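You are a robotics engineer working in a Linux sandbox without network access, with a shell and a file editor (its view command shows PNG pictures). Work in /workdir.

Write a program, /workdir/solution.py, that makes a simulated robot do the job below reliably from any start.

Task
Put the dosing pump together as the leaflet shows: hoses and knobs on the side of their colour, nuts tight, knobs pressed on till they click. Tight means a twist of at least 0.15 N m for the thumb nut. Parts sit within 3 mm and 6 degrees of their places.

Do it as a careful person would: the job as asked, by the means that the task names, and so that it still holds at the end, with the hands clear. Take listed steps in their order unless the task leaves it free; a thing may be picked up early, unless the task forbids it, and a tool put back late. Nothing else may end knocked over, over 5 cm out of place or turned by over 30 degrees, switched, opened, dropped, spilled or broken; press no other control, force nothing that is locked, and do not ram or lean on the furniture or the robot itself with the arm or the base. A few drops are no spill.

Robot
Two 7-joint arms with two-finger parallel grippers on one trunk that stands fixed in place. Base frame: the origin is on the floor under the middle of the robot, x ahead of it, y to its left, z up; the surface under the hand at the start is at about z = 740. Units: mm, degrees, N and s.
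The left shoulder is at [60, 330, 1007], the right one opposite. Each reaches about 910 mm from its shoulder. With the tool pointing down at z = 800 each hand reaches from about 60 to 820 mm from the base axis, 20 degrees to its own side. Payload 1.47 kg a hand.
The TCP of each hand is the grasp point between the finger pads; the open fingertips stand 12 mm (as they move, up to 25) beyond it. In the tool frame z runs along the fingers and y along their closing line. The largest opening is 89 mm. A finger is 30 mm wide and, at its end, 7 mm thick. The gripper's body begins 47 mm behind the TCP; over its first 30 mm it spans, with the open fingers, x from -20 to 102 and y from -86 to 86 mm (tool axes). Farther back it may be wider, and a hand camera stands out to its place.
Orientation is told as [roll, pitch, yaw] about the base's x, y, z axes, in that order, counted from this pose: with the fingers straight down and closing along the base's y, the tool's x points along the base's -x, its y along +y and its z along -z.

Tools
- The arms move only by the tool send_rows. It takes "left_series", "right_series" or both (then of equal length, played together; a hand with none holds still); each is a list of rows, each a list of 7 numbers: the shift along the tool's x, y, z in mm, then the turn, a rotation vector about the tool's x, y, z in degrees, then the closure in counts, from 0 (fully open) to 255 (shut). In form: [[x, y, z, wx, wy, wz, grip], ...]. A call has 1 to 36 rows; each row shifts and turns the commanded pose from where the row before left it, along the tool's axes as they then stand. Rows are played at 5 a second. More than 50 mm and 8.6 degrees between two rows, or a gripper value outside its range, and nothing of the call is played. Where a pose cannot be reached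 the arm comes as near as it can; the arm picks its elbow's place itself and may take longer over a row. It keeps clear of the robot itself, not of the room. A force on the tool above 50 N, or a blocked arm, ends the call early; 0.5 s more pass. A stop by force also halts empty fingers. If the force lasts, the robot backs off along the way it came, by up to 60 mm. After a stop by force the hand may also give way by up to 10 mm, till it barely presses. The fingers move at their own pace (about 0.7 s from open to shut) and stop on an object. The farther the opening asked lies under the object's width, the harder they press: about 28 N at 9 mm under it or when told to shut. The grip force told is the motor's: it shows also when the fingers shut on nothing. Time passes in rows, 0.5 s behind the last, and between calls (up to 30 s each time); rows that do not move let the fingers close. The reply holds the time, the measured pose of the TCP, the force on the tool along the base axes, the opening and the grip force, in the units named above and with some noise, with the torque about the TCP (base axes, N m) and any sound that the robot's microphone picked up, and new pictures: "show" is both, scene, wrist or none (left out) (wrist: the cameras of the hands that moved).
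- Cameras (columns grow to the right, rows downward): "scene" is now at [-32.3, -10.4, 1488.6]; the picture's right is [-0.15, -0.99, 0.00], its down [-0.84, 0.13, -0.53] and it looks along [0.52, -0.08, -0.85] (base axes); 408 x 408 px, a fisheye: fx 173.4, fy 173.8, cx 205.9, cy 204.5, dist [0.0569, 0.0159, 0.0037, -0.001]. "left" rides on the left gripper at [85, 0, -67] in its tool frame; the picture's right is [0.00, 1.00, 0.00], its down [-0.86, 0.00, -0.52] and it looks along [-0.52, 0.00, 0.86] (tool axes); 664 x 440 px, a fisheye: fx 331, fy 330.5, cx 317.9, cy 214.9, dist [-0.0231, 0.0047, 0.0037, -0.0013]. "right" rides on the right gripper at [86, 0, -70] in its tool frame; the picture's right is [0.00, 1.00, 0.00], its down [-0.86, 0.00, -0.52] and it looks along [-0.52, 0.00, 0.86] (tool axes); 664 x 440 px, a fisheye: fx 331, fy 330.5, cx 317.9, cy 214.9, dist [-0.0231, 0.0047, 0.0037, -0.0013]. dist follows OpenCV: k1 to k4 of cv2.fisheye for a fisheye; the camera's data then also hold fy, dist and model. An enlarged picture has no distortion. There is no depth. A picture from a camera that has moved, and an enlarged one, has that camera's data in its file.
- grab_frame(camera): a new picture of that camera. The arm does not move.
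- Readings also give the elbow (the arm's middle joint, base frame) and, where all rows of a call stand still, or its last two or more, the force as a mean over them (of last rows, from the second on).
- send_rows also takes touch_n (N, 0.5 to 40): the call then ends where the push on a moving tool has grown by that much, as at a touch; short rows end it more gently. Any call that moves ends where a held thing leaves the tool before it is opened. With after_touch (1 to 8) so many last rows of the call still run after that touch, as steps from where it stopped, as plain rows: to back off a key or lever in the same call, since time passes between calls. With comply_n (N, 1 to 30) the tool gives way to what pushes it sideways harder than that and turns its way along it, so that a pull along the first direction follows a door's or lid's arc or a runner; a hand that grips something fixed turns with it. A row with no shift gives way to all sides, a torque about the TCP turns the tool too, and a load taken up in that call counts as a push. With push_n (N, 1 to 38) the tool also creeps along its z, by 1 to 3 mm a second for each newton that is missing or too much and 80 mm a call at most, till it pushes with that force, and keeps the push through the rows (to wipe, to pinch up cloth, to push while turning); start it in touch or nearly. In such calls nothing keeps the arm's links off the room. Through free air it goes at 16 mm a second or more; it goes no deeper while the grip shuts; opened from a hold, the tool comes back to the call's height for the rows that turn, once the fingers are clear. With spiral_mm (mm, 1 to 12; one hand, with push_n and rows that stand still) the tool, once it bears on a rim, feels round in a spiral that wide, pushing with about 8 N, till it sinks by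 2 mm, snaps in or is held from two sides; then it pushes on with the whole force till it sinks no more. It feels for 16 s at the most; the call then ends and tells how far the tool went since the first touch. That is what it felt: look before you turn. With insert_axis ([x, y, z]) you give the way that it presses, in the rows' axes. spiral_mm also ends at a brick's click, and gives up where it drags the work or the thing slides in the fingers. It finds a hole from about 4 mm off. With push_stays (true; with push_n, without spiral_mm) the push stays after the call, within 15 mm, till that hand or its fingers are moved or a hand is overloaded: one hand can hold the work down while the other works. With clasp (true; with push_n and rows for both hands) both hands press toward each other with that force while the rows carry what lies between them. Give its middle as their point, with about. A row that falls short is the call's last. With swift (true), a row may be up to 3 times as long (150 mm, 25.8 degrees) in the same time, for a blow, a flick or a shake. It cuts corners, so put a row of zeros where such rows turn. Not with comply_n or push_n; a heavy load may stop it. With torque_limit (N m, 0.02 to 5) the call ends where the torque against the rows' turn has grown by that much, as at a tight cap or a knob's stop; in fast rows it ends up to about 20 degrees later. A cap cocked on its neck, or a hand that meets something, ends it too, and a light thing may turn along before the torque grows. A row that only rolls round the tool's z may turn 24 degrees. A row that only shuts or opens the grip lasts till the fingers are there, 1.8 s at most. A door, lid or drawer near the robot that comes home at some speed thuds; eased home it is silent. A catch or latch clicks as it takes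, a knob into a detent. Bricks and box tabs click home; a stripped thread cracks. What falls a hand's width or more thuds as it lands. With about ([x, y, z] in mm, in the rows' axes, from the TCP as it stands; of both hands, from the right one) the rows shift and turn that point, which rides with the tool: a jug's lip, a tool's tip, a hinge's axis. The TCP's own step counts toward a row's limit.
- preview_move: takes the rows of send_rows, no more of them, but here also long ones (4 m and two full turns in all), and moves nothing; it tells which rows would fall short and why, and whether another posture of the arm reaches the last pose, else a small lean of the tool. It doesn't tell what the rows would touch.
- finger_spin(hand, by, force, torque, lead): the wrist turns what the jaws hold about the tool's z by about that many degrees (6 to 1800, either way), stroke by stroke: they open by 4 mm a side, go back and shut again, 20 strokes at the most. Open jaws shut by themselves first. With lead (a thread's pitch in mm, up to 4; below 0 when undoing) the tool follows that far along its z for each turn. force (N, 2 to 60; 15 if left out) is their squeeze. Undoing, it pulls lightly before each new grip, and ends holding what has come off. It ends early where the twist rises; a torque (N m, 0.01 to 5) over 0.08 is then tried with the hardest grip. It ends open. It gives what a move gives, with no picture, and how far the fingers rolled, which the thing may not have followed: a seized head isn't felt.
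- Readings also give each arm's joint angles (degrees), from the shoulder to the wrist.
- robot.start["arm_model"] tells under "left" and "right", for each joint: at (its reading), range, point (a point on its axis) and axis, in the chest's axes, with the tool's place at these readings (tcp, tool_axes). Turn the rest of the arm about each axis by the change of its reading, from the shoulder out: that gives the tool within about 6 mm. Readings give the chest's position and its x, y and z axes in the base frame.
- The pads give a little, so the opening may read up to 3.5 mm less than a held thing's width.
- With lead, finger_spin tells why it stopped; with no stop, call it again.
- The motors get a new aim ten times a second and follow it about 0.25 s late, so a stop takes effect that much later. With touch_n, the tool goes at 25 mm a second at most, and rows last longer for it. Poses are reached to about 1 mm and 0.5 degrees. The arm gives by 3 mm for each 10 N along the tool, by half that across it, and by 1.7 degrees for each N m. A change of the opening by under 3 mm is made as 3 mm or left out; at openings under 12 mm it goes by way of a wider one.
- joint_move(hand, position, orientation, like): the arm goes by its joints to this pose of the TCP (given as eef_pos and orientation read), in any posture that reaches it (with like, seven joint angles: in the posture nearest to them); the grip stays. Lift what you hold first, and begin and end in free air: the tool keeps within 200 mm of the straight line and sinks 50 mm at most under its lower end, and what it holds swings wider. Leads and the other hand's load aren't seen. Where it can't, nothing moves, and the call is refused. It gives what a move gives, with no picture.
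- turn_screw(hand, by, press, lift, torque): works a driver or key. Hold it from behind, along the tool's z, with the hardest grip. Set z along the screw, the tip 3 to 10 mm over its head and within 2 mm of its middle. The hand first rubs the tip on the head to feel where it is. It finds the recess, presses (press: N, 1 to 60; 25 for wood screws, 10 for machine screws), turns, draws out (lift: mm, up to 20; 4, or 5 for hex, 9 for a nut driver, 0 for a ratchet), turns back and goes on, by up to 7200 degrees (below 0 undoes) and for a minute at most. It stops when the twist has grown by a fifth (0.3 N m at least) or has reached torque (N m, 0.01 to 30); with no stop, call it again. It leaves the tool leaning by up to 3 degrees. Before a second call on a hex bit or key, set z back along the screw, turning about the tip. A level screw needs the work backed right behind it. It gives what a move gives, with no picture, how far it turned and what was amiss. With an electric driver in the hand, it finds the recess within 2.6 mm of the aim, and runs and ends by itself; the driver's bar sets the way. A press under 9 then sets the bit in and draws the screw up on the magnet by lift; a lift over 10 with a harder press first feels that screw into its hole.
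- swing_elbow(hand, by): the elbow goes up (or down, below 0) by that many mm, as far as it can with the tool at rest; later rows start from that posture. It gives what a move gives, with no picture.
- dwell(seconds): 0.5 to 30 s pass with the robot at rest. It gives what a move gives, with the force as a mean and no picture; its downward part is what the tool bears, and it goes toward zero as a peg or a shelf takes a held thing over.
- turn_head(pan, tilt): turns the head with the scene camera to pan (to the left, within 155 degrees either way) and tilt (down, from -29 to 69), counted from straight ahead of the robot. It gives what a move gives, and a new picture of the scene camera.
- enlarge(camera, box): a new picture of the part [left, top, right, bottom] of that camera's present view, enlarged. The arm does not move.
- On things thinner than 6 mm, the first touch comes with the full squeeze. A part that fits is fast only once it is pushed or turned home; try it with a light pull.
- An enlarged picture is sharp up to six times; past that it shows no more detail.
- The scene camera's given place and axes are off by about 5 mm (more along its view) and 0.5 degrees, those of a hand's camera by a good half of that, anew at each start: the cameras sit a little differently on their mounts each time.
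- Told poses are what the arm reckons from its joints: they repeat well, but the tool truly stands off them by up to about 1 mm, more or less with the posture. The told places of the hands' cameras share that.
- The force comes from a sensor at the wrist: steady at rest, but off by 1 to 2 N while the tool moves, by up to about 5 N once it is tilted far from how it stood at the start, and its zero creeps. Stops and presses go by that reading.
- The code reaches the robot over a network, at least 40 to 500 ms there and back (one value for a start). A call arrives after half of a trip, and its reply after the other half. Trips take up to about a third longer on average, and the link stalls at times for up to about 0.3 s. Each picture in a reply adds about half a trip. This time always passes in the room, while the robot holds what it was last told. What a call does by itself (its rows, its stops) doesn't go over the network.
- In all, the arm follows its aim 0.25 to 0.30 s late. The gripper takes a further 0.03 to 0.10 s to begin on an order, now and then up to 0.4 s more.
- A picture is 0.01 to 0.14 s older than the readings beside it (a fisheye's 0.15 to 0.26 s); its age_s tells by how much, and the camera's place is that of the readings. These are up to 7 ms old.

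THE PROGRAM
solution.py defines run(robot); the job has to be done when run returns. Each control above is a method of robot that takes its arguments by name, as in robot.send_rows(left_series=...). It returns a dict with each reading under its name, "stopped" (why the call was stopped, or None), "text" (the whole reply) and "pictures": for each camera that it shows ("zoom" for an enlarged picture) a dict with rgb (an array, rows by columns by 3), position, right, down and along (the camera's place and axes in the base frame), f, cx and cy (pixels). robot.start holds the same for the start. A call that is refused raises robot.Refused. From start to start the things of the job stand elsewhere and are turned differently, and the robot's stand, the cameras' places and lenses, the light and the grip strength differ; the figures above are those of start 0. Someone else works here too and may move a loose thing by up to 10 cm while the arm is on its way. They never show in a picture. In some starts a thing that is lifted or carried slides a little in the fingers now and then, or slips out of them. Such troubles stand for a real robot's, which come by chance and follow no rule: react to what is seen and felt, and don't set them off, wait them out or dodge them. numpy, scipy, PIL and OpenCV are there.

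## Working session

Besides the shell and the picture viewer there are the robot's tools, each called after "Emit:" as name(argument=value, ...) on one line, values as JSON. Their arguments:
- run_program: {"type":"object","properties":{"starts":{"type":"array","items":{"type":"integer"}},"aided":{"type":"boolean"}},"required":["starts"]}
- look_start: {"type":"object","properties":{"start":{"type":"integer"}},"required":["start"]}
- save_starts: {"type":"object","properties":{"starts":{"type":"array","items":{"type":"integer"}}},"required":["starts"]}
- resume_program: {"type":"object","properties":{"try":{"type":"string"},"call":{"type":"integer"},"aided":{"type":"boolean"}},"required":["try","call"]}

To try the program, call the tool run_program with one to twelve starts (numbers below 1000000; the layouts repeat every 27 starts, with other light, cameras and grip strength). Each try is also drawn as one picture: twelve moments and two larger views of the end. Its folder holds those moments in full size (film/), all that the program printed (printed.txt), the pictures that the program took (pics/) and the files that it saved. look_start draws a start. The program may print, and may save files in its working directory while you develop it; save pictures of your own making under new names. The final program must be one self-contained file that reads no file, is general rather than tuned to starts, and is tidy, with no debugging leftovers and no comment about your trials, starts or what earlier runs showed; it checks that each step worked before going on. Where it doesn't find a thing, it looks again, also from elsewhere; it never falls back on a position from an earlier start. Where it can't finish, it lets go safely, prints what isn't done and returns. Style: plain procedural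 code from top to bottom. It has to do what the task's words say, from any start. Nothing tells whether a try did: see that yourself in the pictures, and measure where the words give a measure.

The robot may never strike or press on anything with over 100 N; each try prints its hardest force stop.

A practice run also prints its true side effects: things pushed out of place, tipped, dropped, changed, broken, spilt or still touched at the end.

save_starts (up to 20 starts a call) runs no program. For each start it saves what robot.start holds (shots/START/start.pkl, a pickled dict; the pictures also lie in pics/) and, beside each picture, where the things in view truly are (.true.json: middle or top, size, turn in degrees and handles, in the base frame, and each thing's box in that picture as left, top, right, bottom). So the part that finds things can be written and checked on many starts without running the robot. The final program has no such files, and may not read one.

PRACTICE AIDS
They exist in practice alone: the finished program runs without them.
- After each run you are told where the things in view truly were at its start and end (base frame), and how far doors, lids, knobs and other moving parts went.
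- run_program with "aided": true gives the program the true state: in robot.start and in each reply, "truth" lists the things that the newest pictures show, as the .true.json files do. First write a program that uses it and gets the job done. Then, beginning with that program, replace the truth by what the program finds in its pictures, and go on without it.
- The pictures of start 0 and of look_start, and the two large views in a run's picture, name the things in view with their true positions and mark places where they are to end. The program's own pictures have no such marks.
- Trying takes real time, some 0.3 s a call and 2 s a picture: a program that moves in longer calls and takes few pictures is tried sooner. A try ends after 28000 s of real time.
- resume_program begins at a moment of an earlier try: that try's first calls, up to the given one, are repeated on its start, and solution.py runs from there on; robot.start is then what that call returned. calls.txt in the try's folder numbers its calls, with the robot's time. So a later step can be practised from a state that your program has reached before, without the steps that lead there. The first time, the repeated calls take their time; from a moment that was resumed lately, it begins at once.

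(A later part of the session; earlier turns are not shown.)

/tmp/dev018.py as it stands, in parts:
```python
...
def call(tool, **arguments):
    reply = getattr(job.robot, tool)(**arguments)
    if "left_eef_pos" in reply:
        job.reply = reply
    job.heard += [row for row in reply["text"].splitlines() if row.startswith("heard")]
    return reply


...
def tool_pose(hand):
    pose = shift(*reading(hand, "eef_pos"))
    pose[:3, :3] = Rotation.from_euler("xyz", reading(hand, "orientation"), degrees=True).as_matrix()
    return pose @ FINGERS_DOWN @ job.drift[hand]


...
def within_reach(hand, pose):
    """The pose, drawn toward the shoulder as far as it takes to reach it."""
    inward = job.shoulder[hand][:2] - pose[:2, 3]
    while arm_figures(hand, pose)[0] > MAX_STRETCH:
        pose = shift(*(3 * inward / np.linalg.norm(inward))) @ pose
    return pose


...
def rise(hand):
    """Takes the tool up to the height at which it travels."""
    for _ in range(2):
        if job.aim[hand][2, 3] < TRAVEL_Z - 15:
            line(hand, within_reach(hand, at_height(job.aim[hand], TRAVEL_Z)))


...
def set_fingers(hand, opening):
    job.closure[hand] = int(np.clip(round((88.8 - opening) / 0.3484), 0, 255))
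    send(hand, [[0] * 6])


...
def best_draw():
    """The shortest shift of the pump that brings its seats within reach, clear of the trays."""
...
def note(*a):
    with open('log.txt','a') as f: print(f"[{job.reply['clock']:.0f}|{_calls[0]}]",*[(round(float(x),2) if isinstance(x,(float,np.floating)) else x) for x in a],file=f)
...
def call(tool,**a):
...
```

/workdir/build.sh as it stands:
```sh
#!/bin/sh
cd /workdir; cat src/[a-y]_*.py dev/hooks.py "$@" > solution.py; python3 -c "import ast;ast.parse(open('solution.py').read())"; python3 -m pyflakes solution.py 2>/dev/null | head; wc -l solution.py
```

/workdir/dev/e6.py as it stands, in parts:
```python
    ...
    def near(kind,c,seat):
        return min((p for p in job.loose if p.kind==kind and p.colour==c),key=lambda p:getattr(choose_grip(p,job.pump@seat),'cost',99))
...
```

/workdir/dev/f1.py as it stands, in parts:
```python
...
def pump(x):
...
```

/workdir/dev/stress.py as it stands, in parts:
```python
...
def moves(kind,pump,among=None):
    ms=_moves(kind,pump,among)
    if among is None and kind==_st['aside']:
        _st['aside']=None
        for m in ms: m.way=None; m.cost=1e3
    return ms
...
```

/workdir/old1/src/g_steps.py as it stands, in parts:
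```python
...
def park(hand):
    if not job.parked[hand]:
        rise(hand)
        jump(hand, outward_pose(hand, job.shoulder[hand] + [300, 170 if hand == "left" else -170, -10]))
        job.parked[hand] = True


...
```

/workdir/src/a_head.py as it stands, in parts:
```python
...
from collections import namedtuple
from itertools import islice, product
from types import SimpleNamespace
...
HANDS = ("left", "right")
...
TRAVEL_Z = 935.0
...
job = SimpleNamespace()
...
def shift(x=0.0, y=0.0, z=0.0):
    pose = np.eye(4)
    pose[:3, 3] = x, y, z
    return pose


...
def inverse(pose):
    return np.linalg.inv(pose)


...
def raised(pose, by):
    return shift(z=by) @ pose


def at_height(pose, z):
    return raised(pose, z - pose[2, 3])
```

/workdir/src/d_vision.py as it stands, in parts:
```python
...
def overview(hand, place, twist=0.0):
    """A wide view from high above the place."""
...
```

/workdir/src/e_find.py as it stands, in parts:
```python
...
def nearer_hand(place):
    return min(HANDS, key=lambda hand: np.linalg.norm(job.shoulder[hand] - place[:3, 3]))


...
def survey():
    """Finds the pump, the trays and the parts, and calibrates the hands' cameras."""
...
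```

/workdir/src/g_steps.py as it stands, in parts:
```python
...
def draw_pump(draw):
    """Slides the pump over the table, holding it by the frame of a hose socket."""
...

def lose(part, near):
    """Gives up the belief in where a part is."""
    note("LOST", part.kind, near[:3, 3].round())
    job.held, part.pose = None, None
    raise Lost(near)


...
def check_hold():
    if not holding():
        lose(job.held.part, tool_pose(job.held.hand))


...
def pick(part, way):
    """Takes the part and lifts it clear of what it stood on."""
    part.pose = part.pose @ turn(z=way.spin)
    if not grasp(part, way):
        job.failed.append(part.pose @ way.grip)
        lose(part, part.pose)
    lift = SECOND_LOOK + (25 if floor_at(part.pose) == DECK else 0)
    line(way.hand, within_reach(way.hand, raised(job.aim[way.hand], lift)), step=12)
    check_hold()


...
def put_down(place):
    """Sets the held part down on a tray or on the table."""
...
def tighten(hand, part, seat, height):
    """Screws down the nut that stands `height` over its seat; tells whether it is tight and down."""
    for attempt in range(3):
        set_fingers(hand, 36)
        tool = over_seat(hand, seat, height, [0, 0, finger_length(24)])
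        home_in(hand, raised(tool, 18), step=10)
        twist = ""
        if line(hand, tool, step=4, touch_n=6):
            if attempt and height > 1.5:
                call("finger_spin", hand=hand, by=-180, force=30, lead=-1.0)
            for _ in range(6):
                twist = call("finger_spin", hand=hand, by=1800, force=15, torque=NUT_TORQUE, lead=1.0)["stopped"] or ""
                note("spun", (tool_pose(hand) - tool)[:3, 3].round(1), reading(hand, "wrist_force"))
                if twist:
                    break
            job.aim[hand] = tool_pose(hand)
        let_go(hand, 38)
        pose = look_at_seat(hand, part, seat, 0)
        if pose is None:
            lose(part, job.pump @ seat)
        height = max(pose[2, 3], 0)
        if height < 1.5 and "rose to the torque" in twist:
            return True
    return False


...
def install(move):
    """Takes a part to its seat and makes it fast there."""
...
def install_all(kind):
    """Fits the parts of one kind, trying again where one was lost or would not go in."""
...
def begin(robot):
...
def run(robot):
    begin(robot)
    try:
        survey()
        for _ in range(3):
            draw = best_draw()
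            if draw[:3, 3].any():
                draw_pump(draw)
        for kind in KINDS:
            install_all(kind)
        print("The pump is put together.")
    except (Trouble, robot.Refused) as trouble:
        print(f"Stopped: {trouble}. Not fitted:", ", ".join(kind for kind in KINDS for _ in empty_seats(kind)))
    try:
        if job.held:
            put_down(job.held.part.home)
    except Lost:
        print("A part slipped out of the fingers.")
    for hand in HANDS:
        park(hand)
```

```bash
cd /workdir && python - <<'E'
p='src/g_steps.py'; s=open(p).read()
s=s.replace('''def lose(part, near):
    """Gives up the belief in where a part is."""
    note("LOST", part.kind, near[:3, 3].round())
''','''def lose(part, near, why):
    """Gives up the belief in where a part is."""
    print(f"A {part.kind} {why}.")
    note("LOST", part.kind, near[:3, 3].round(), why)
''')
s=s.replace('''lose(job.held.part, tool_pose(job.held.hand))''','''lose(job.held.part, tool_pose(job.held.hand), "slipped out of the fingers")''')
s=s.replace('''lose(part, part.pose)''','''lose(part, part.pose, "could not be taken where it was last seen")''')
s=s.replace('''lose(part, job.pump @ seat)''','''lose(part, job.pump @ seat, "is not on its seat")''')
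s=s.replace('''    try:
        if job.held:
            put_down(job.held.part.home)
    except Lost:
        print("A part slipped out of the fingers.")
''','''    if job.held:
        with suppress(Lost):
            put_down(job.held.part.home)
''')
open(p,'w').write(s)
p='src/a_head.py'; s=open(p).read()
s=s.replace('''from itertools import''','''from contextlib import suppress
from itertools import''')
open(p,'w').write(s)
E
cat > dev/drops.py <<'E'

_st={'done':[]}
_carry=carry
def carry(goal,height):
    part=job.held.part; hand=job.held.hand
    if sys._getframe(1).f_code.co_name!='insert' or any(p is part for p in _st['done']): return _carry(goal,height)
    _st['done'].append(part); rng=_st['rng']
    tool=raised(goal,height)@inverse(job.held.pose)
    f=rng.uniform(-0.45,1.0)
    if f<0: a,b,f,step=job.aim[hand],within_reach(hand,at_height(job.aim[hand],TRAVEL_Z)),-f/0.45,30
    else:
        rise(hand); a=job.aim[hand]; b=within_reach(hand,shift(*(tool-a)[:2,3])@a); step=35
    way=(inverse(a)@b)[:3,3]; n=int(np.ceil(np.linalg.norm(way)/step)); k=min(int(f*n),n-1)
    op=int((88.8-job.held.width-7)/0.3484)
    rows=[[*map(float,way/n),0.,0.,0.,op if i>=k else 255] for i in range(n)]
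    r=call('send_rows',**{f'{hand}_series':rows}); job.aim[hand]=tool_pose(hand)
    set_fingers(hand,0); call('dwell',seconds=1.0)
    note('FORCED DROP',part.kind,k,n,(a[:3,3]+(b-a)[:3,3]*k/n).round())
    tr=call('grab_frame',camera='scene').get('truth') or []
    note('TRUTH',[(t['centre'],t.get('turn_deg',t.get('turn'))) for t in tr if part.kind in t['name']])
    check_hold()
_search=search
def search(near=None):
    _search(near)
def run(robot):
    begin(robot); survey()
    _st['rng']=np.random.default_rng(int(job.pump[0,3]*1000))
    for _ in range(3):
        draw=best_draw()
        if draw[:3,3].any(): draw_pump(draw)
    for kind in ('rotor','hose','cover'):
        for _ in range(2):
            try: install_all(kind)
            except Trouble as t:
                note('FAILED',kind,t); print('FAILED',kind,t)
                if job.held: put_down(job.held.part.home)
                bad=[p for p in job.loose if p.kind==kind and any(p is d for d in _st['done'])]
                job.loose=[p for p in job.loose if p.pose is not None and not any(p is b for b in bad)]
                if not any(p.kind==kind for p in job.loose): break
                _st['left']=1
                try:
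                    mv=min(moves(kind,job.pump),key=lambda m:m.cost)
                    for _ in range(4):
                        try:
                            install(mv); break
                        except Lost as lost:
                            search(lost.args[0]); mv=min(moves(kind,job.pump),key=lambda m:m.cost)
                except Exception as t: note('FAILED2',kind,t); print('FAILED2',kind,t)
                job.loose=[p for p in job.loose if p.pose is not None and p.kind!=kind]
                break
    for hand in HANDS: park(hand)
E
./build.sh dev/drops.py; python - <<'E'
import pickle,json,glob
print(open(sorted(glob.glob('/workdir/shots/*/pics/*scene*.true.json'))[0]).read()[:700])
E
```

```text
1392 solution.py
{"time_s": 0.0, "things": [{"name": "dosing pump", "centre": [592.0, 54.0, 792.0], "size": [230.0, 160.0, 104.0], "yaw": -157.0, "tilt": 0, "foot_top_z": [740.0, 844.0], "box": [156, 158, 201, 202]}, {"name": "pump rotor", "centre": [527.0, 258.0, 756.0], "size": [43.0, 43.0, 24.0], "yaw": -84.0, "tilt": 0, "foot_top_z": [744.0, 768.0], "box": [138, 192, 146, 199]}, {"name": "pump roller", "centre": [500.0, 321.0, 753.0], "size": [15.0, 15.0, 18.0], "yaw": -84.0, "tilt": 0, "foot_top_z": [744.0, 762.0]}, {"name": "pump roller", "centre": [550.0, 326.0, 753.0], "size": [15.0, 15.0, 18.0], "yaw": -84.0, "tilt": 0, "foot_top_z": [744.0, 762.0]}, {"name": "yellow pump hose", "centre": [642.0, 28
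```

```bash
cd /workdir && python - <<'E'
p='dev/drops.py'; s=open(p).read()
s=s.replace('''    tr=call('grab_frame',camera='scene').get('truth') or []
    note('TRUTH',[(t['centre'],t.get('turn_deg',t.get('turn'))) for t in tr if part.kind in t['name']])
''','')
s=s.replace('''_search=search
def search(near=None):
    _search(near)
''','''_search=search
def search(near=None):
    if near is not None:
        part=[p for p in job.loose if p.pose is None][0]
        v=overview(nearer_hand(near),near); tr=[t for t in _last['truth'] or [] if part.kind in t['name']]
        others=[p.pose for p in job.loose if p.pose is not None and p.kind==part.kind]+[job.pump@p.seat for p in job.fitted if p.kind==part.kind]
        tr=[t for t in tr if all(np.linalg.norm(o[:2,3]-t['centre'][:2])>25 for o in others)]
        note('TRUTH',part.kind,v.id,[(t['centre'],t['yaw'],t['tilt']) for t in tr])
    _search(near)
''')
open(p,'w').write(s)
E
./build.sh dev/drops.py
```

```text
1396 solution.py
```

Emit:
run_program(starts=[0,2,3,4,5,6,9,10], aided=true)

```text
start 0: the program ran to its end; ended at 1098 s after 624 calls; force stops 0; side effects: none; picture: runs/028_start0/film.png
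truly, at the start (base frame, mm): dosing pump middle [592.0, 54.0, 792.0], turned -157.0 degrees; pump rotor middle [527.0, 258.0, 756.0], turned -84.0 degrees; pump roller middle [500.0, 321.0, 753.0], turned -84.0 degrees; pump roller middle [550.0, 326.0, 753.0], turned -84.0 degrees; yellow pump hose middle [642.0, 285.0, 755.0], turned -84.0 degrees; pump cover middle [633.0, 399.0, 765.0], turned -84.0 degrees; pump rotor middle [515.0, -150.0, 756.0], turned -90.0 degrees; pump roller middle [495.0, -215.0, 753.0], turned -90.0 degrees; pump roller middle [545.0, -215.0, 753.0], turned -90.0 degrees; blue pump hose middle [632.0, -165.0, 755.0], turned -90.0 degrees; pump cover middle [635.0, -280.0, 765.0], turned -90.0 degrees; thumb nut middle [500.0, 371.0, 750.0], turned -84.0 degrees; yellow speed knob middle [530.0, 424.0, 753.0], turned -84.0 degrees; thumb nut middle [500.0, -265.0, 750.0], turned -90.0 degrees; blue speed knob middle [535.0, -315.0, 753.0], turned -90.0 degrees; brown rinse aid tray middle [580.0, -225.0, 746.0], turned -90.0 degrees
truly, at the end (base frame, mm): dosing pump middle [592.0, 54.0, 792.0], turned -157.0 degrees; pump rotor middle [541.0, 33.0, 812.0], turned -84.0 degrees; pump roller middle [500.0, 321.0, 753.0], turned -84.0 degrees; pump roller middle [550.0, 326.0, 753.0], turned -84.0 degrees; yellow pump hose middle [654.0, 61.0, 803.0], turned -157.0 degrees; pump cover middle [587.0, 377.0, 778.0], turned -160.0 degrees; pump rotor middle [659.0, 50.0, 804.0], turned 23.0 degrees; pump roller middle [495.0, -215.0, 753.0], turned -90.0 degrees; pump roller middle [546.0, -219.0, 753.0], turned -93.0 degrees; blue pump hose middle [634.0, -60.0, 762.0], turned 43.0 degrees; pump cover middle [660.0, 45.0, 813.0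], turned -157.0 degrees; thumb nut middle [500.0, 371.0, 750.0], turned -84.0 degrees; yellow speed knob middle [530.0, 424.0, 753.0], turned -84.0 degrees; thumb nut middle [500.0, -265.0, 750.0], turned -90.0 degrees; blue speed knob middle [535.0, -315.0, 753.0], turned -90.0 degrees; spray rose middle [540.0, -555.0, 754.0], turned -90.0 degrees
A rotor slipped out of the fingers.
A rotor slipped out of the fingers.
A rotor could not be taken where it was last seen.
A rotor could not be taken where it was last seen.
A rotor could not be taken where it was last seen.
FAILED rotor not found: rotor
A hose slipped out of the fingers.
A hose slipped out of the fingers.
FAILED hose no hand can bring a hose to its seat
A cover slipped out of the fingers.
A cover slipped out of the fingers.
A cover could not be taken where it was last seen.
A cover could not be taken where it was last seen.
FAILED cover no hand can bring a cover to its seat

start 2: the program ran to its end; ended at 1857 s after 1047 calls; force stops 0; side effects: none; picture: runs/028_start2/film.png
truly, at the start (base frame, mm): dosing pump middle [596.0, -93.0, 792.0], turned -10.0 degrees; pump rotor middle [578.0, 116.0, 756.0], turned -85.0 degrees; pump roller middle [553.0, 179.0, 753.0], turned -85.0 degrees; pump roller middle [603.0, 183.0, 753.0], turned -85.0 degrees; yellow pump hose middle [694.0, 141.0, 755.0], turned -85.0 degrees; pump cover middle [687.0, 255.0, 765.0], turned -85.0 degrees; pump rotor middle [565.0, -300.0, 756.0], turned -90.0 degrees; pump roller middle [545.0, -365.0, 753.0], turned -90.0 degrees; pump roller middle [595.0, -365.0, 753.0], turned -90.0 degrees; blue pump hose middle [682.0, -315.0, 755.0], turned -90.0 degrees; pump cover middle [685.0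, -430.0, 765.0], turned -90.0 degrees; thumb nut middle [554.0, 229.0, 750.0], turned -85.0 degrees; yellow speed knob middle [584.0, 282.0, 753.0], turned -85.0 degrees; thumb nut middle [550.0, -415.0, 750.0], turned -90.0 degrees; blue speed knob middle [585.0, -465.0, 753.0], turned -90.0 degrees; brown detergent tray middle [637.0, 196.0, 746.0], turned -85.0 degrees
truly, at the end (base frame, mm): dosing pump middle [597.0, -93.0, 792.0], turned -10.0 degrees; pump rotor middle [543.0, -53.0, 804.0], turned -10.0 degrees; pump roller middle [553.0, 179.0, 753.0], turned -85.0 degrees; pump roller middle [603.0, 183.0, 753.0], turned -85.0 degrees; yellow pump hose middle [637.0, 63.0, 749.0], turned 4.0 degrees; pump cover middle [544.0, -49.0, 813.0], turned -10.0 degrees; pump rotor middle [657.0, -101.0, 809.0], turned 18.0 degrees; pump roller middle [546.0, -365.0, 753.0], turned -90.0 degrees; pump roller middle [596.0, -365.0, 753.0], turned -90.0 degrees; blue pump hose middle [704.0, -308.0, 755.0], turned -89.0 degrees; pump cover middle [655.0, -248.0, 765.0], turned 148.0 degrees; thumb nut middle [554.0, 229.0, 750.0], turned -85.0 degrees; yellow speed knob middle [584.0, 282.0, 753.0], turned -85.0 degrees; thumb nut middle [551.0, -415.0, 750.0], turned -90.0 degrees; blue speed knob middle [586.0, -465.0, 753.0], turned -90.0 degrees; spray rose middle [590.0, -705.0, 754.0], turned -90.0 degrees
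A rotor slipped out of the fingers.
A rotor could not be taken where it was last seen.
A rotor could not be taken where it was last seen.
FAILED rotor not found: rotor
A rotor slipped out of the fingers.
A hose slipped out of the fingers.
A hose could not be taken where it was last seen.
A hose could not be taken where it was last seen.
A hose could not be taken where it was last seen.
A hose could not be taken where it was last seen.
A hose slipped out of the fingers.
FAILED hose a hose would not go to its seat
A cover slipped out of the fingers.
A cover could not be taken where it was last seen.
A cover could not be taken where it was last seen.
A cover could not be taken where it was last seen.
A cover slipped out of the fingers.
FAILED cover no hand can bring a cover to its seat

start 3: the program ran to its end; ended at 1768 s after 1002 calls; force stops 0; side effects: none; picture: runs/028_start3/film.png
truly, at the start (base frame, mm): dosing pump middle [596.0, -46.0, 792.0], turned 78.0 degrees; pump rotor middle [518.0, 173.0, 756.0], turned -88.0 degrees; pump roller middle [495.0, 237.0, 753.0], turned -88.0 degrees; pump roller middle [545.0, 239.0, 753.0], turned -88.0 degrees; yellow pump hose middle [635.0, 193.0, 755.0], turned -88.0 degrees; pump cover middle [633.0, 308.0, 765.0], turned -88.0 degrees; pump rotor middle [515.0, -250.0, 756.0], turned -90.0 degrees; pump roller middle [495.0, -315.0, 753.0], turned -90.0 degrees; pump roller middle [545.0, -315.0, 753.0], turned -90.0 degrees; blue pump hose middle [632.0, -265.0, 755.0], turned -90.0 degrees; pump cover middle [635.0, -380.0, 765.0], turned -90.0 degrees; thumb nut middle [498.0, 287.0, 750.0], turned -88.0 degrees; yellow speed knob middle [531.0, 339.0, 753.0], turned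 -88.0 degrees; thumb nut middle [500.0, -365.0, 750.0], turned -90.0 degrees; blue speed knob middle [535.0, -415.0, 753.0], turned -90.0 degrees; brown rinse aid tray middle [580.0, -325.0, 746.0], turned -90.0 degrees
truly, at the end (base frame, mm): dosing pump middle [563.0, -58.0, 792.0], turned 90.0 degrees; pump rotor middle [535.0, 32.0, 810.0], turned 94.0 degrees; pump roller middle [495.0, 237.0, 753.0], turned -88.0 degrees; pump roller middle [545.0, 239.0, 753.0], turned -88.0 degrees; yellow pump hose middle [546.0, -117.0, 803.0], turned 90.0 degrees; pump cover middle [529.0, -118.0, 813.0], turned 91.0 degrees; pump rotor middle [518.0, -184.0, 752.0], turned -144.0 degrees; pump roller middle [495.0, -325.0, 753.0], turned -89.0 degrees; pump roller middle [545.0, -324.0, 753.0], turned -89.0 degrees; blue pump hose middle [656.0, -270.0, 759.0], turned -91.0 degrees; pump cover middle [634.0, -383.0, 765.0], turned -89.0 degrees; thumb nut middle [498.0, 287.0, 750.0], turned -88.0 degrees; yellow speed knob middle [531.0, 339.0, 753.0], turned -88.0 degrees; thumb nut middle [501.0, -375.0, 750.0], turned -89.0 degrees; blue speed knob middle [538.0, -424.0, 753.0], turned -89.0 degrees; spray rose middle [540.0, -655.0, 754.0], turned -90.0 degrees
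A rotor slipped out of the fingers.
A rotor slipped out of the fingers.
A rotor could not be taken where it was last seen.
A rotor could not be taken where it was last seen.
A rotor could not be taken where it was last seen.
FAILED rotor not found: rotor
A hose slipped out of the fingers.
A hose could not be taken where it was last seen.
A hose could not be taken where it was last seen.
A hose could not be taken where it was last seen.
A hose could not be taken where it was last seen.
FAILED hose not found: hose
A hose slipped out of the fingers.
A cover slipped out of the fingers.
A cover slipped out of the fingers.
FAILED cover a cover would not go to its seat

start 4: the program ran to its end; ended at 767 s after 515 calls; force stops 0; side effects: none; picture: runs/028_start4/film.png
truly, at the start (base frame, mm): dosing pump middle [540.0, -33.0, 792.0], turned 86.0 degrees; pump rotor middle [515.0, 170.0, 756.0], turned -90.0 degrees; pump roller middle [495.0, 235.0, 753.0], turned -90.0 degrees; pump roller middle [545.0, 235.0, 753.0], turned -90.0 degrees; yellow pump hose middle [632.0, 185.0, 755.0], turned -90.0 degrees; pump cover middle [635.0, 300.0, 765.0], turned -90.0 degrees; pump rotor middle [515.0, -250.0, 756.0], turned -90.0 degrees; pump roller middle [495.0, -315.0, 753.0], turned -90.0 degrees; pump roller middle [545.0, -315.0, 753.0], turned -90.0 degrees; blue pump hose middle [632.0, -265.0, 755.0], turned -90.0 degrees; pump cover middle [635.0, -380.0, 765.0], turned -90.0 degrees; thumb nut middle [500.0, 285.0, 750.0], turned -90.0 degrees; yellow speed knob middle [535.0, 335.0, 753.0], turned -90.0 degrees; thumb nut middle [500.0, -365.0, 750.0], turned -90.0 degrees; blue speed knob middle [535.0, -415.0, 753.0],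 turned -90.0 degrees; brown detergent tray middle [580.0, 245.0, 746.0], turned -90.0 degrees
truly, at the end (base frame, mm): dosing pump middle [540.0, -33.0, 792.0], turned 86.0 degrees; pump rotor middle [506.0, -90.0, 804.0], turned -94.0 degrees; pump roller middle [495.0, 235.0, 753.0], turned -90.0 degrees; pump roller middle [545.0, 235.0, 753.0], turned -90.0 degrees; yellow pump hose middle [518.0, -91.0, 803.0], turned 86.0 degrees; pump cover middle [501.0, -90.0, 813.0], turned 87.0 degrees; pump rotor middle [514.0, 30.0, 804.0], turned -94.0 degrees; pump roller middle [495.0, -315.0, 753.0], turned -90.0 degrees; pump roller middle [546.0, -319.0, 753.0], turned -95.0 degrees; blue pump hose middle [624.0, -167.0, 773.0], turned -94.0 degrees; pump cover middle [510.0, 29.0, 813.0], turned 85.0 degrees; thumb nut middle [500.0, 285.0, 750.0], turned -90.0 degrees; yellow speed knob middle [535.0, 335.0, 753.0], turned -90.0 degrees; thumb nut middle [500.0, -365.0, 750.0], turned -90.0 degrees; blue speed knob middle [535.0, -415.0, 753.0], turned -90.0 degrees; spray rose middle [540.0, -655.0, 754.0], turned -90.0 degrees
A rotor slipped out of the fingers.
A rotor slipped out of the fingers.
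A hose slipped out of the fingers.
A hose slipped out of the fingers.
A hose could not be taken where it was last seen.
A hose could not be taken where it was last seen.
FAILED hose not found: hose
A cover slipped out of the fingers.
A cover slipped out of the fingers.

start 5: the program ran to its end; ended at 623 s after 377 calls; force stops 0; side effects: none; picture: runs/028_start5/film.png
truly, at the start (base frame, mm): dosing pump middle [544.0, -37.0, 792.0], turned -6.0 degrees; pump rotor middle [513.0, 230.0, 756.0], turned -92.0 degrees; pump roller middle [495.0, 295.0, 753.0], turned -92.0 degrees; pump roller middle [545.0, 294.0, 753.0], turned -92.0 degrees; yellow pump hose middle [630.0, 241.0, 755.0], turned -92.0 degrees; pump cover middle [637.0, 356.0, 765.0], turned -92.0 degrees; pump rotor middle [515.0, -200.0, 756.0], turned -90.0 degrees; pump roller middle [495.0, -265.0, 753.0], turned -90.0 degrees; pump roller middle [545.0, -265.0, 753.0], turned -90.0 degrees; blue pump hose middle [632.0, -215.0, 755.0], turned -90.0 degrees; pump cover middle [635.0, -330.0, 765.0], turned -90.0 degrees; thumb nut middle [501.0, 345.0, 750.0], turned -92.0 degrees; yellow speed knob middle [538.0, 394.0, 753.0], turned -92.0 degrees; thumb nut middle [500.0, -315.0, 750.0], turned -90.0 degrees; blue speed knob middle [535.0, -365.0, 753.0], turned -90.0 degrees; brown rinse aid tray middle [580.0, -275.0, 746.0], turned -90.0 degrees
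truly, at the end (base frame, mm): dosing pump middle [544.0, -37.0, 792.0], turned -6.0 degrees; pump rotor middle [607.0, -13.0, 804.0], turned 174.0 degrees; pump roller middle [495.0, 295.0, 753.0], turned -92.0 degrees; pump roller middle [545.0, 294.0, 753.0], turned -92.0 degrees; yellow pump hose middle [487.0, -13.0, 803.0], turned -6.0 degrees; pump cover middle [608.0, -9.0, 813.0], turned -8.0 degrees; pump rotor middle [483.0, -226.0, 758.0], turned -141.0 degrees; pump roller middle [361.0, 130.0, 749.0], turned -30.0 degrees; pump roller middle [301.0, 0.0, 749.0], turned -30.0 degrees; blue pump hose middle [606.0, -26.0, 803.0], turned -6.0 degrees; pump cover middle [488.0, 4.0, 813.0], turned -6.0 degrees; thumb nut middle [501.0, 345.0, 750.0], turned -92.0 degrees; yellow speed knob middle [538.0, 394.0, 753.0], turned -92.0 degrees; thumb nut middle [300.0, -130.0, 746.0], turned -50.0 degrees; blue speed knob middle [535.0, -365.0, 753.0], turned -90.0 degrees; spray rose middle [540.0, -605.0, 754.0], turned -90.0 degrees
A rotor slipped out of the fingers.
A rotor slipped out of the fingers.
FAILED rotor no hand can bring a rotor to its seat
A hose slipped out of the fingers.
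A hose slipped out of the fingers.
A cover slipped out of the fingers.
A cover slipped out of the fingers.

start 6: the program ran to its end; ended at 924 s after 502 calls; force stops 0; side effects: none; picture: runs/028_start6/film.png
truly, at the start (base frame, mm): dosing pump middle [574.0, -87.0, 792.0], turned -89.0 degrees; pump rotor middle [517.0, 128.0, 756.0], turned -89.0 degrees; pump roller middle [496.0, 192.0, 753.0], turned -89.0 degrees; pump roller middle [546.0, 193.0, 753.0], turned -89.0 degrees; yellow pump hose middle [634.0, 144.0, 755.0], turned -89.0 degrees; pump cover middle [635.0, 259.0, 765.0], turned -89.0 degrees; pump rotor middle [515.0, -300.0, 756.0], turned -90.0 degrees; pump roller middle [495.0, -365.0, 753.0], turned -90.0 degrees; pump roller middle [545.0, -365.0, 753.0], turned -90.0 degrees; blue pump hose middle [632.0, -315.0, 755.0], turned -90.0 degrees; pump cover middle [635.0, -430.0, 765.0], turned -90.0 degrees; thumb nut middle [501.0, 242.0, 750.0], turned -89.0 degrees; yellow speed knob middle [535.0, 293.0, 753.0], turned -89.0 degrees; thumb nut middle [500.0, -415.0, 750.0], turned -90.0 degrees; blue speed knob middle [535.0, -465.0, 753.0], turned -90.0 degrees; brown detergent tray middle [581.0, 203.0, 746.0], turned -89.0 degrees
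truly, at the end (base frame, mm): dosing pump middle [571.0, -85.0, 792.0], turned -88.0 degrees; pump rotor middle [599.0, -24.0, 804.0], turned -87.0 degrees; pump roller middle [496.0, 192.0, 753.0], turned -89.0 degrees; pump roller middle [541.0, 195.0, 753.0], turned -85.0 degrees; yellow pump hose middle [608.0, 58.0, 771.0], turned 2.0 degrees; pump cover middle [604.0, -25.0, 813.0], turned -88.0 degrees; pump rotor middle [603.0, -225.0, 755.0], turned 83.0 degrees; pump roller middle [495.0, -365.0, 753.0], turned -90.0 degrees; pump roller middle [545.0, -365.0, 753.0], turned -90.0 degrees; blue pump hose middle [591.0, -145.0, 803.0], turned -88.0 degrees; pump cover middle [609.0, -145.0, 813.0], turned -88.0 degrees; thumb nut middle [501.0, 242.0, 750.0], turned -89.0 degrees; yellow speed knob middle [535.0, 293.0, 753.0], turned -89.0 degrees; thumb nut middle [500.0, -415.0, 750.0], turned -90.0 degrees; blue speed knob middle [535.0, -465.0, 753.0], turned -90.0 degrees; brown rinse aid tray middle [580.0, -375.0, 746.0], turned -90.0 degrees
A rotor slipped out of the fingers.
A rotor could not be taken where it was last seen.
A rotor slipped out of the fingers.
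FAILED rotor no hand can bring a rotor to its seat
A hose slipped out of the fingers.
A hose slipped out of the fingers.
A hose could not be taken where it was last seen.
A hose could not be taken where it was last seen.
FAILED hose no hand can bring a hose to its seat
A cover slipped out of the fingers.
A cover slipped out of the fingers.

start 9: the program ran to its end; ended at 1498 s after 908 calls; force stops 0; side effects: none; picture: runs/028_start9/film.png
truly, at the start (base frame, mm): dosing pump middle [612.0, -92.0, 792.0], turned -41.0 degrees; pump rotor middle [615.0, 120.0, 756.0], turned -90.0 degrees; pump roller middle [595.0, 185.0, 753.0], turned -90.0 degrees; pump roller middle [645.0, 185.0, 753.0], turned -90.0 degrees; yellow pump hose middle [732.0, 135.0, 755.0], turned -90.0 degrees; pump cover middle [735.0, 250.0, 765.0], turned -90.0 degrees; pump rotor middle [615.0, -300.0, 756.0], turned -90.0 degrees; pump roller middle [595.0, -365.0, 753.0], turned -90.0 degrees; pump roller middle [645.0, -365.0, 753.0], turned -90.0 degrees; blue pump hose middle [732.0, -315.0, 755.0], turned -90.0 degrees; pump cover middle [735.0, -430.0, 765.0], turned -90.0 degrees; thumb nut middle [600.0, 235.0, 750.0], turned -90.0 degrees; yellow speed knob middle [635.0, 285.0, 753.0], turned -90.0 degrees; thumb nut middle [600.0, -415.0, 750.0], turned -90.0 degrees; blue speed knob middle [635.0, -465.0, 753.0], turned -90.0 degrees; brown rinse aid tray middle [680.0, -375.0, 746.0], turned -90.0 degrees
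truly, at the end (base frame, mm): dosing pump middle [612.0, -92.0, 792.0], turned -41.0 degrees; pump rotor middle [586.0, -30.0, 804.0], turned -40.0 degrees; pump roller middle [595.0, 185.0, 753.0], turned -90.0 degrees; pump roller middle [645.0, 185.0, 753.0], turned -90.0 degrees; yellow pump hose middle [692.0, 66.0, 763.0], turned -25.0 degrees; pump cover middle [589.0, -26.0, 813.0], turned -42.0 degrees; pump rotor middle [599.0, -302.0, 758.0], turned -57.0 degrees; pump roller middle [595.0, -365.0, 753.0], turned -90.0 degrees; pump roller middle [645.0, -365.0, 753.0], turned -90.0 degrees; blue pump hose middle [669.0, -117.0, 803.0], turned -41.0 degrees; pump cover middle [686.0, -256.0, 770.0], turned -105.0 degrees; thumb nut middle [600.0, 235.0, 750.0], turned -90.0 degrees; yellow speed knob middle [635.0, 285.0, 753.0], turned -90.0 degrees; thumb nut middle [600.0, -415.0, 750.0], turned -90.0 degrees; blue speed knob middle [635.0, -465.0, 753.0], turned -90.0 degrees; spray rose middle [640.0, -705.0, 754.0], turned -90.0 degrees
A rotor slipped out of the fingers.
A rotor could not be taken where it was last seen.
A rotor could not be taken where it was last seen.
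A rotor could not be taken where it was last seen.
FAILED rotor not found: rotor
A rotor slipped out of the fingers.
A hose slipped out of the fingers.
A hose slipped out of the fingers.
A hose could not be taken where it was last seen.
A hose could not be taken where it was last seen.
A hose could not be taken where it was last seen.
A hose could not be taken where it was last seen.
A hose could not be taken where it was last seen.
FAILED hose not found: hose
A cover could not be taken where it was last seen.
A cover slipped out of the fingers.
A cover slipped out of the fingers.
A cover could not be taken where it was last seen.
A cover could not be taken where it was last seen.
A cover could not be taken where it was last seen.
A cover could not be taken where it was last seen.
A cover could not be taken where it was last seen.
A cover could not be taken where it was last seen.
A cover could not be taken where it was last seen.
FAILED cover no hand can bring a cover to its seat

start 10: the program ran to its end; ended at 1132 s after 708 calls; force stops 0; side effects: none; picture: runs/028_start10/film.png
truly, at the start (base frame, mm): dosing pump middle [571.0, -88.0, 792.0], turned -180.0 degrees; pump rotor middle [570.0, 120.0, 756.0], turned -90.0 degrees; pump roller middle [551.0, 186.0, 753.0], turned -90.0 degrees; pump roller middle [601.0, 185.0, 753.0], turned -90.0 degrees; yellow pump hose middle [688.0, 135.0, 755.0], turned -90.0 degrees; pump cover middle [691.0, 250.0, 765.0], turned -90.0 degrees; pump rotor middle [565.0, -300.0, 756.0], turned -90.0 degrees; pump roller middle [545.0, -365.0, 753.0], turned -90.0 degrees; pump roller middle [595.0, -365.0, 753.0], turned -90.0 degrees; blue pump hose middle [682.0, -315.0, 755.0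], turned -90.0 degrees; pump cover middle [685.0, -430.0, 765.0], turned -90.0 degrees; thumb nut middle [556.0, 236.0, 750.0], turned -90.0 degrees; yellow speed knob middle [591.0, 285.0, 753.0], turned -90.0 degrees; thumb nut middle [550.0, -415.0, 750.0], turned -90.0 degrees; blue speed knob middle [585.0, -465.0, 753.0], turned -90.0 degrees; brown rinse aid tray middle [630.0, -375.0, 746.0], turned -90.0 degrees
truly, at the end (base frame, mm): dosing pump middle [571.0, -88.0, 792.0], turned -180.0 degrees; pump rotor middle [511.0, -119.0, 804.0], turned 0.0 degrees; pump roller middle [551.0, 186.0, 753.0], turned -90.0 degrees; pump roller middle [601.0, 185.0, 753.0], turned -90.0 degrees; yellow pump hose middle [632.0, 57.0, 750.0], turned -9.0 degrees; pump cover middle [512.0, -124.0, 813.0], turned -179.0 degrees; pump rotor middle [631.0, -118.0, 804.0], turned -180.0 degrees; pump roller middle [545.0, -365.0, 753.0], turned -90.0 degrees; pump roller middle [595.0, -365.0, 753.0], turned -90.0 degrees; blue pump hose middle [511.0, -106.0, 803.0], turned -180.0 degrees; pump cover middle [631.0, -123.0, 813.0], turned -180.0 degrees; thumb nut middle [556.0, 236.0, 750.0], turned -90.0 degrees; yellow speed knob middle [591.0, 285.0, 753.0], turned -90.0 degrees; thumb nut middle [550.0, -415.0, 750.0], turned -90.0 degrees; blue speed knob middle [585.0, -465.0, 753.0], turned -90.0 degrees; brown rinse aid tray middle [630.0, -375.0, 746.0], turned -90.0 degrees
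A rotor slipped out of the fingers.
A rotor slipped out of the fingers.
A hose slipped out of the fingers.
A hose slipped out of the fingers.
A hose could not be taken where it was last seen.
A hose could not be taken where it was last seen.
A hose could not be taken where it was last seen.
A hose could not be taken where it was last seen.
A hose could not be taken where it was last seen.
A hose could not be taken where it was last seen.
A hose could not be taken where it was last seen.
FAILED hose not found: hose
A cover slipped out of the fingers.
A cover slipped out of the fingers.
```

```bash
cd /workdir; for r in 0 2 3 4 5 6 9 10; do echo "== $r"; grep -A3 "FORCED DROP" runs/028_start$r/log.txt | grep "FORCED\|TRUTH" | sed 's/\[[0-9]*|[0-9]*\] //; s/FORCED DROP //; s/\.0//g' | paste - - | cut -c1-170; done
```

```text
== 0
rotor 1 5 [ 521. -120.  935.]	TRUTH rotor 61 [([522, -121, 756], -95, 0)]
rotor 7 8 [545.  34. 935.]	TRUTH rotor 107 [([541, 33, 812], -84, 22)]
hose 5 6 [639. 118. 935.]	TRUTH hose 293 [([663, 119, 807], -76, 7)]
hose 2 7 [ 584. -107.  935.]	TRUTH hose 341 [([654, 61, 803], -157, 0), ([634, -60, 762], 43, 137)]
cover 1 11 [631. 367. 935.]	TRUTH cover 386 [([587, 377, 778], -160, 90)]
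cover 1 10 [ 632. -250.  935.]	TRUTH cover 458 [([587, 377, 778], -160, 90), ([567, -239, 765], -71, 0)]
== 2
rotor 7 8 [ 649. -101.  935.]	TRUTH rotor 60 [([651, -107, 807], 100, 117)]
rotor 0 5 [578. 115. 804.]	TRUTH rotor 268 [([578, 116, 756], -82, 0), ([651, -107, 807], 100, 117)]
hose 5 8 [585.  -7. 935.]	TRUTH hose 315 [([637, 63, 749], 4, 163)]
hose 0 6 [ 655. -314.  935.]	TRUTH hose 522 [([637, 63, 749], 4, 163), ([702, -305, 755], -92, 0)]
cover 8 11 [ 667. -170.  935.]	TRUTH cover 824 [([655, -248, 765], 148, 149)]
cover 2 4 [682. 254. 883.]	TRUTH cover 1017 [([686, 257, 765], -81, 0), ([655, -248, 765], 148, 149)]
== 3
rotor 4 5 [567.  50. 935.]	TRUTH rotor 61 [([574, 48, 810], 105, 108)]
rotor 3 8 [ 539. -149.  935.]	TRUTH rotor 111 [([522, -173, 752], -113, 0)]
hose 4 5 [ 606. -264.  909.]	TRUTH hose 288 [([635, 193, 755], -88, 0), ([658, -264, 759], -92, 7)]
hose 3 5 [607. 191. 884.]	TRUTH hose 477 [([644, 196, 755], -93, 0), ([658, -264, 759], -92, 7)]
cover 1 4 [627. 308. 857.]	TRUTH cover 522 [([638, 312, 765], -90, 0)]
cover 2 4 [ 630. -379.  883.]	TRUTH cover 569 [([633, -380, 765], -86, 0)]
== 4
rotor 6 8 [508. -25. 935.]	TRUTH rotor 60 [([506, -35, 809], -90, 15)]
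rotor 1 8 [ 515. -215.  935.]	TRUTH rotor 81 [([541, -288, 756], 155, 0)]
hose 7 9 [560. -31. 935.]	TRUTH hose 173 [([585, -45, 807], -92, 7), ([632, -265, 755], -90, 0)]
hose 2 9 [ 593. -200.  935.]	TRUTH hose 194 [([585, -45, 807], -92, 7), ([624, -167, 773], -94, 63)]
cover 2 12 [610. 235. 935.]	TRUTH cover 423 [([611, 221, 765], -95, 0)]
cover 3 4 [ 630. -381.  909.]	TRUTH cover 485 [([628, -371, 765], -97, 0)]
== 5
rotor 3 6 [ 560. -106.  935.]	TRUTH rotor 60 [([473, -229, 757], -122, 148)]
rotor 3 8 [548. 138. 935.]	TRUTH rotor 113 [([550, 118, 752], -83, 0)]
hose 4 5 [603. -85. 935.]	TRUTH hose 210 [([630, 241, 755], -92, 0), ([631, -69, 808], -99, 11)]
hose 1 5 [604. 241. 833.]	TRUTH hose 256 [([638, 248, 755], -99, 0), ([606, -26, 803], -6, 0)]
cover 3 4 [633. 355. 909.]	TRUTH cover 301 [([620, 359, 765], -91, 0)]
cover 3 4 [ 630. -330.  909.]	TRUTH cover 347 [([616, -320, 765], -100, 0)]
== 6
rotor 1 5 [518. 127. 830.]	TRUTH rotor 60 [([520, 129, 756], -90, 0)]
rotor 3 6 [ 559. -223.  935.]	TRUTH rotor 123 [([608, -231, 755], 96, 116)]
hose 4 5 [360. 130. 909.]	TRUTH hose 183 [([419, 95, 751], -121, 0)]
hose 5 6 [567.   1. 935.]	TRUTH hose 204 [([608, 58, 771], 2, 90), ([419, 95, 751], -121, 0)]
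cover 6 9 [ 612. -240.  935.]	TRUTH cover 417 [([601, -296, 765], -76, 0)]
cover 1 9 [627. 227. 935.]	TRUTH cover 465 [([575, 220, 765], -84, 0)]
== 9
rotor 2 6 [ 636. -236.  935.]	TRUTH rotor 60 [([599, -302, 758], -57, 121)]
rotor 2 5 [603.  61. 935.]	TRUTH rotor 285 [([638, 91, 756], 52, 0), ([599, -302, 758], -57, 121)]
hose 1 7 [684. 108. 935.]	TRUTH hose 333 [([692, 66, 763], -25, 18)]
hose 2 6 [ 687. -256.  935.]	TRUTH hose 353 [([692, 66, 763], -25, 18), ([734, -307, 755], -93, 0)]
cover 1 4 [681. 270. 857.]	TRUTH cover 673 [([674, 275, 765], -86, 0)]
cover 5 10 [ 704. -269.  935.]	TRUTH cover 720 [([686, -256, 770], -105, 12)]
== 10
rotor 0 5 [ 565. -300.  804.]	TRUTH rotor 59 [([564, -299, 756], -90, 0)]
rotor 4 5 [570. 121. 909.]	TRUTH rotor 105 [([569, 121, 756], -91, 0)]
hose 3 6 [641.  33. 935.]	TRUTH hose 152 [([632, 57, 750], -9, 162), ([682, -315, 755], -90, 0)]
hose 1 8 [ 637. -286.  935.]	TRUTH hose 172 [([615, -304, 755], 147, 0)]
cover 3 4 [ 680. -431.  909.]	TRUTH cover 632 [([671, -449, 765], -58, 0)]
cover 0 4 [686. 251. 830.]	TRUTH cover 678 [([679, 252, 765], -103, 0)]
```

```bash
cd /workdir && sed -n '/FORCED DROP rotor 4 5/,/FAILED rotor/p' runs/028_start3/log.txt | cut -c1-150 | head -70; echo; sed -n '/FORCED DROP hose 4 5/,/FAILED hose/p' runs/028_start3/log.txt | grep -i "hose" | cut -c1-150 | head -24; echo;  sed -n '/FORCED DROP hose 1 7/,/FAILED hose/p' runs/028_start9/log.txt | grep -i "hose" | cut -c1-150 | head -30; echo; sed -n '/FORCED DROP cover 5 10/,/FAILED cover/p' runs/028_start9/log.txt | cut -c1-150 | head -12
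```

```text
[97|57] FORCED DROP rotor 4 5 [567.  50. 935.]
[97|57] LOST rotor [579.  19. 935.] slipped out of the fingers
[104|61] TRUTH rotor 61 [([574.0, 48.0, 810.0], 105.0, 108)]
[150|93] found rotor None [575.  44. 792.] 100 [0.81]
[150|93] == install rotor blue right [ 516. -249.  744.] 0 [  0.   0. 180.] 32 1.05
[154|96] loose rotor 5 [-0.27  0.77  0.  ] -0.1 0.95
[157|99] loose rotor 1.5 [0.03 0.16 0.  ] -0.2 0.95
[162|101] grip 18.0 27.9 [0.3 0.2 0.1] [ 0.1 -0.1  0.2]
[162|102] held rotor [ 0.  -0.1 -0.4] [ 0.3 -0. ] 0.94
[167|105]    > send_rows ['heard: thud']
[170|107] FORCED DROP rotor 3 8 [ 539. -149.  935.]
[170|107] LOST rotor [580.  19. 934.] slipped out of the fingers
[176|111] TRUTH rotor 111 [([522.0, -173.0, 752.0], -113.0, 0)]
[204|132] found rotor None [ 524. -172.  740.] 70 [0.99]
[204|132] == install rotor blue right [ 524. -172.  740.] 0 [-16.   0. 179.] 32 9.12
[208|135] loose rotor 5 [0.11 1.12 0.  ] -3.5 0.71
[212|138] loose rotor 1.5 [-0.11 -0.02  0.  ] -0.0 0.57
[213|139] blocked [-6.5 -0.6 39.3]
[213|139] LOST rotor [ 523. -172.  740.] could not be taken where it was last seen
[218|143] TRUTH rotor 143 [([522.0, -173.0, 752.0], -113.0, 0)]
[226|152] found rotor None [ 524. -174.  740.] 70 [0.85]
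[226|152] == install rotor yellow left [575.  44. 792.] 0 [0. 0. 0.] 32 0.63
[232|156] loose rotor 5 [-0.45  0.36  4.  ] 4.6 0.29
[232|156] LOST rotor [575.  44. 792.] could not be taken where it was last seen
[236|159] TRUTH rotor 159 [([574.0, 48.0, 810.0], 105.0, 108)]
[282|191] found rotor None [575.  44. 792.] 100 [0.71]
[282|191] == install rotor yellow right [575.  44. 792.] 0 [  0.   0. 180.] 32 0.69
[286|194] loose rotor 5 [-1.11 -0.83 -1.79] 1.6 0.23
[286|194] LOST rotor [575.  44. 792.] could not be taken where it was last seen
[294|198] TRUTH rotor 198 [([574.0, 48.0, 810.0], 105.0, 108)]
[397|272] FAILED rotor not found: rotor

[415|285] FORCED DROP hose 4 5 [ 606. -264.  909.]
[415|285] LOST hose [ 606. -264.  935.] slipped out of the fingers
[420|288] TRUTH hose 288 [([635.0, 193.0, 755.0], -88.0, 0), ([658.0, -264.0, 759.0], -92.0, 7)]
[422|291] found hose blue [ 631. -259.  744.] -96 [1.0]
[422|291] == install hose blue right [ 631. -259.  744.] 0 [  0.   0. 180.] 26 1.28
[427|294] loose hose 5 [ 1.47 -1.09  0.  ] 3.4 0.39
[427|294] LOST hose [ 631. -259.  744.] could not be taken where it was last seen
[432|297] TRUTH hose 297 [([635.0, 193.0, 755.0], -88.0, 0), ([658.0, -264.0, 759.0], -92.0, 7)]
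[434|300] found hose blue [ 631. -261.  744.] -96 [0.88]
[434|300] == install hose blue right [ 631. -261.  744.] 0 [ -0.  -0. -90.] 79 4.88
[438|303] loose hose 5 [0.76 0.02 0.  ] 2.9 0.47
[438|303] LOST hose [ 631. -261.  744.] could not be taken where it was last seen
[442|306] TRUTH hose 306 [([635.0, 193.0, 755.0], -88.0, 0), ([658.0, -264.0, 759.0], -92.0, 7)]
[476|332] found hose blue [ 631. -261.  744.] -90 [0.76]
[476|332] == install hose blue right [ 631. -261.  744.] 0 [0. 8. 0.] 26 5.53
[482|335] loose hose 5 [1.14 0.8  0.  ] -3.6 0.47
[482|335] LOST hose [ 631. -261.  744.] could not be taken where it was last seen
[486|338] TRUTH hose 338 [([635.0, 193.0, 755.0], -88.0, 0), ([658.0, -264.0, 759.0], -92.0, 7)]
[558|387] found hose blue [ 631. -262.  744.] -96 [0.64]
[558|387] == install hose blue right [ 631. -262.  744.] 0 [  0.   0. 180.] 26 7.27
[563|390] loose hose 5 [-1.4  -1.44  0.  ] 3.4 0.39
[563|390] LOST hose [ 631. -262.  744.] could not be taken where it was last seen
[568|393] TRUTH hose 393 [([635.0, 193.0, 755.0], -88.0, 0), ([658.0, -264.0, 759.0], -92.0, 7)]
[676|461] FAILED hose not found: hose

[516|329] FORCED DROP hose 1 7 [684. 108. 935.]
[516|329] LOST hose [559. -59. 935.] slipped out of the fingers
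[524|333] TRUTH hose 333 [([692.0, 66.0, 763.0], -25.0, 18)]
[526|336] found hose yellow [676.  40. 740.] -30 [0.83]
[526|336] == install hose blue right [ 708. -313.  744.] 0 [  0.   0. 180.] 26 1.18
[532|339] loose hose 5 [ 1.73 -2.13  0.  ] 0.1 0.99
[536|342] loose hose 1.5 [ 0.53 -0.11  0.  ] -0.1 0.96
[542|345] held hose [0.5 0.5 0.2] [ 0.4 -0. ] 0.97
[550|350] FORCED DROP hose 2 6 [ 687. -256.  935.]
[550|350] LOST hose [ 648. -137.  936.] slipped out of the fingers
[555|353] TRUTH hose 353 [([692.0, 66.0, 763.0], -25.0, 18), ([734.0, -307.0, 755.0], -93.0, 0)]
[558|356] found hose blue [ 704. -297.  744.] -102 [0.89]
[558|356] == install hose blue right [ 704. -297.  744.] 0 [  0.   0. 180.] 26 1.44
[564|359] loose hose 5 [6.87 4.57 0.  ] 9.4 0.89
[568|362] loose hose 1.5 [ 0.42 -0.35  0.  ] -0.0 0.97
[573|365] held hose [-0.2  0.5 -0.5] [0.3 0. ] 0.95
[581|370] held hose [ 0. -0.  0.] [-0.3 -0. ] 0.75
[596|381] seated hose 0 [-0.2  0.3  0.4] -0.1 0.95
[596|381] == install hose yellow right [676.  40. 740.] 0 [  6.   6. -90.] 79 5.85
[602|385] loose hose 5 [2.71 3.85 0.  ] 2.5 0.37
[602|385] LOST hose [676.  40. 740.] could not be taken where it was last seen
[611|389] TRUTH hose 389 [([692.0, 66.0, 763.0], -25.0, 18), ([669.0, -117.0, 803.0], -41.0, 0)]
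[630|400] found hose yellow [678.  45. 740.] -30 [0.84]
[630|400] == install hose yellow left [678.  45. 740.] 0 [-6.  6. 90.] 79 9.6
[636|403] loose hose 5 [2.42 2.33 0.  ] 3.4 0.24
[636|403] LOST hose [678.  45. 740.] could not be taken where it was last seen
[642|406] TRUTH hose 406 [([692.0, 66.0, 763.0], -25.0, 18), ([669.0, -117.0, 803.0], -41.0, 0)]
[698|437] found hose yellow [678.  43. 740.] -30 [0.75]
[698|437] == install hose yellow right [678.  43. 740.] 0 [  6.   6. -90.] 79 12.41
[707|441] loose hose 5 [ 2.95 -0.82  0.  ] 2.8 0.36

[1189|717] FORCED DROP cover 5 10 [ 704. -269.  935.]
[1189|717] LOST cover [ 676. -107.  935.] slipped out of the fingers
[1192|720] TRUTH cover 720 [([686.0, -256.0, 770.0], -105.0, 12)]
[1195|723] found cover None [ 681. -257.  744.] -110 [1.15]
[1195|723] == install cover blue right [ 681. -257.  744.] 0 [  -0.   -0. -100.] 34 0.17
[1200|726] loose cover 5 [-1.96 -0.06  0.  ] 3.3 0.43
[1200|726] LOST cover [ 681. -257.  744.] could not be taken where it was last seen
[1204|729] TRUTH cover 729 [([686.0, -256.0, 770.0], -105.0, 12)]
[1206|732] found cover None [ 681. -253.  744.] -110 [1.22]
[1206|732] == install cover blue right [ 681. -253.  744.] 0 [  -0.   -0. -140.] 34 0.64
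[1212|735] loose cover 5 [ 1.05 -1.83  0.  ] 7.9 0.37
[1212|735] LOST cover [ 681. -253.  744.] could not be taken where it was last seen
```

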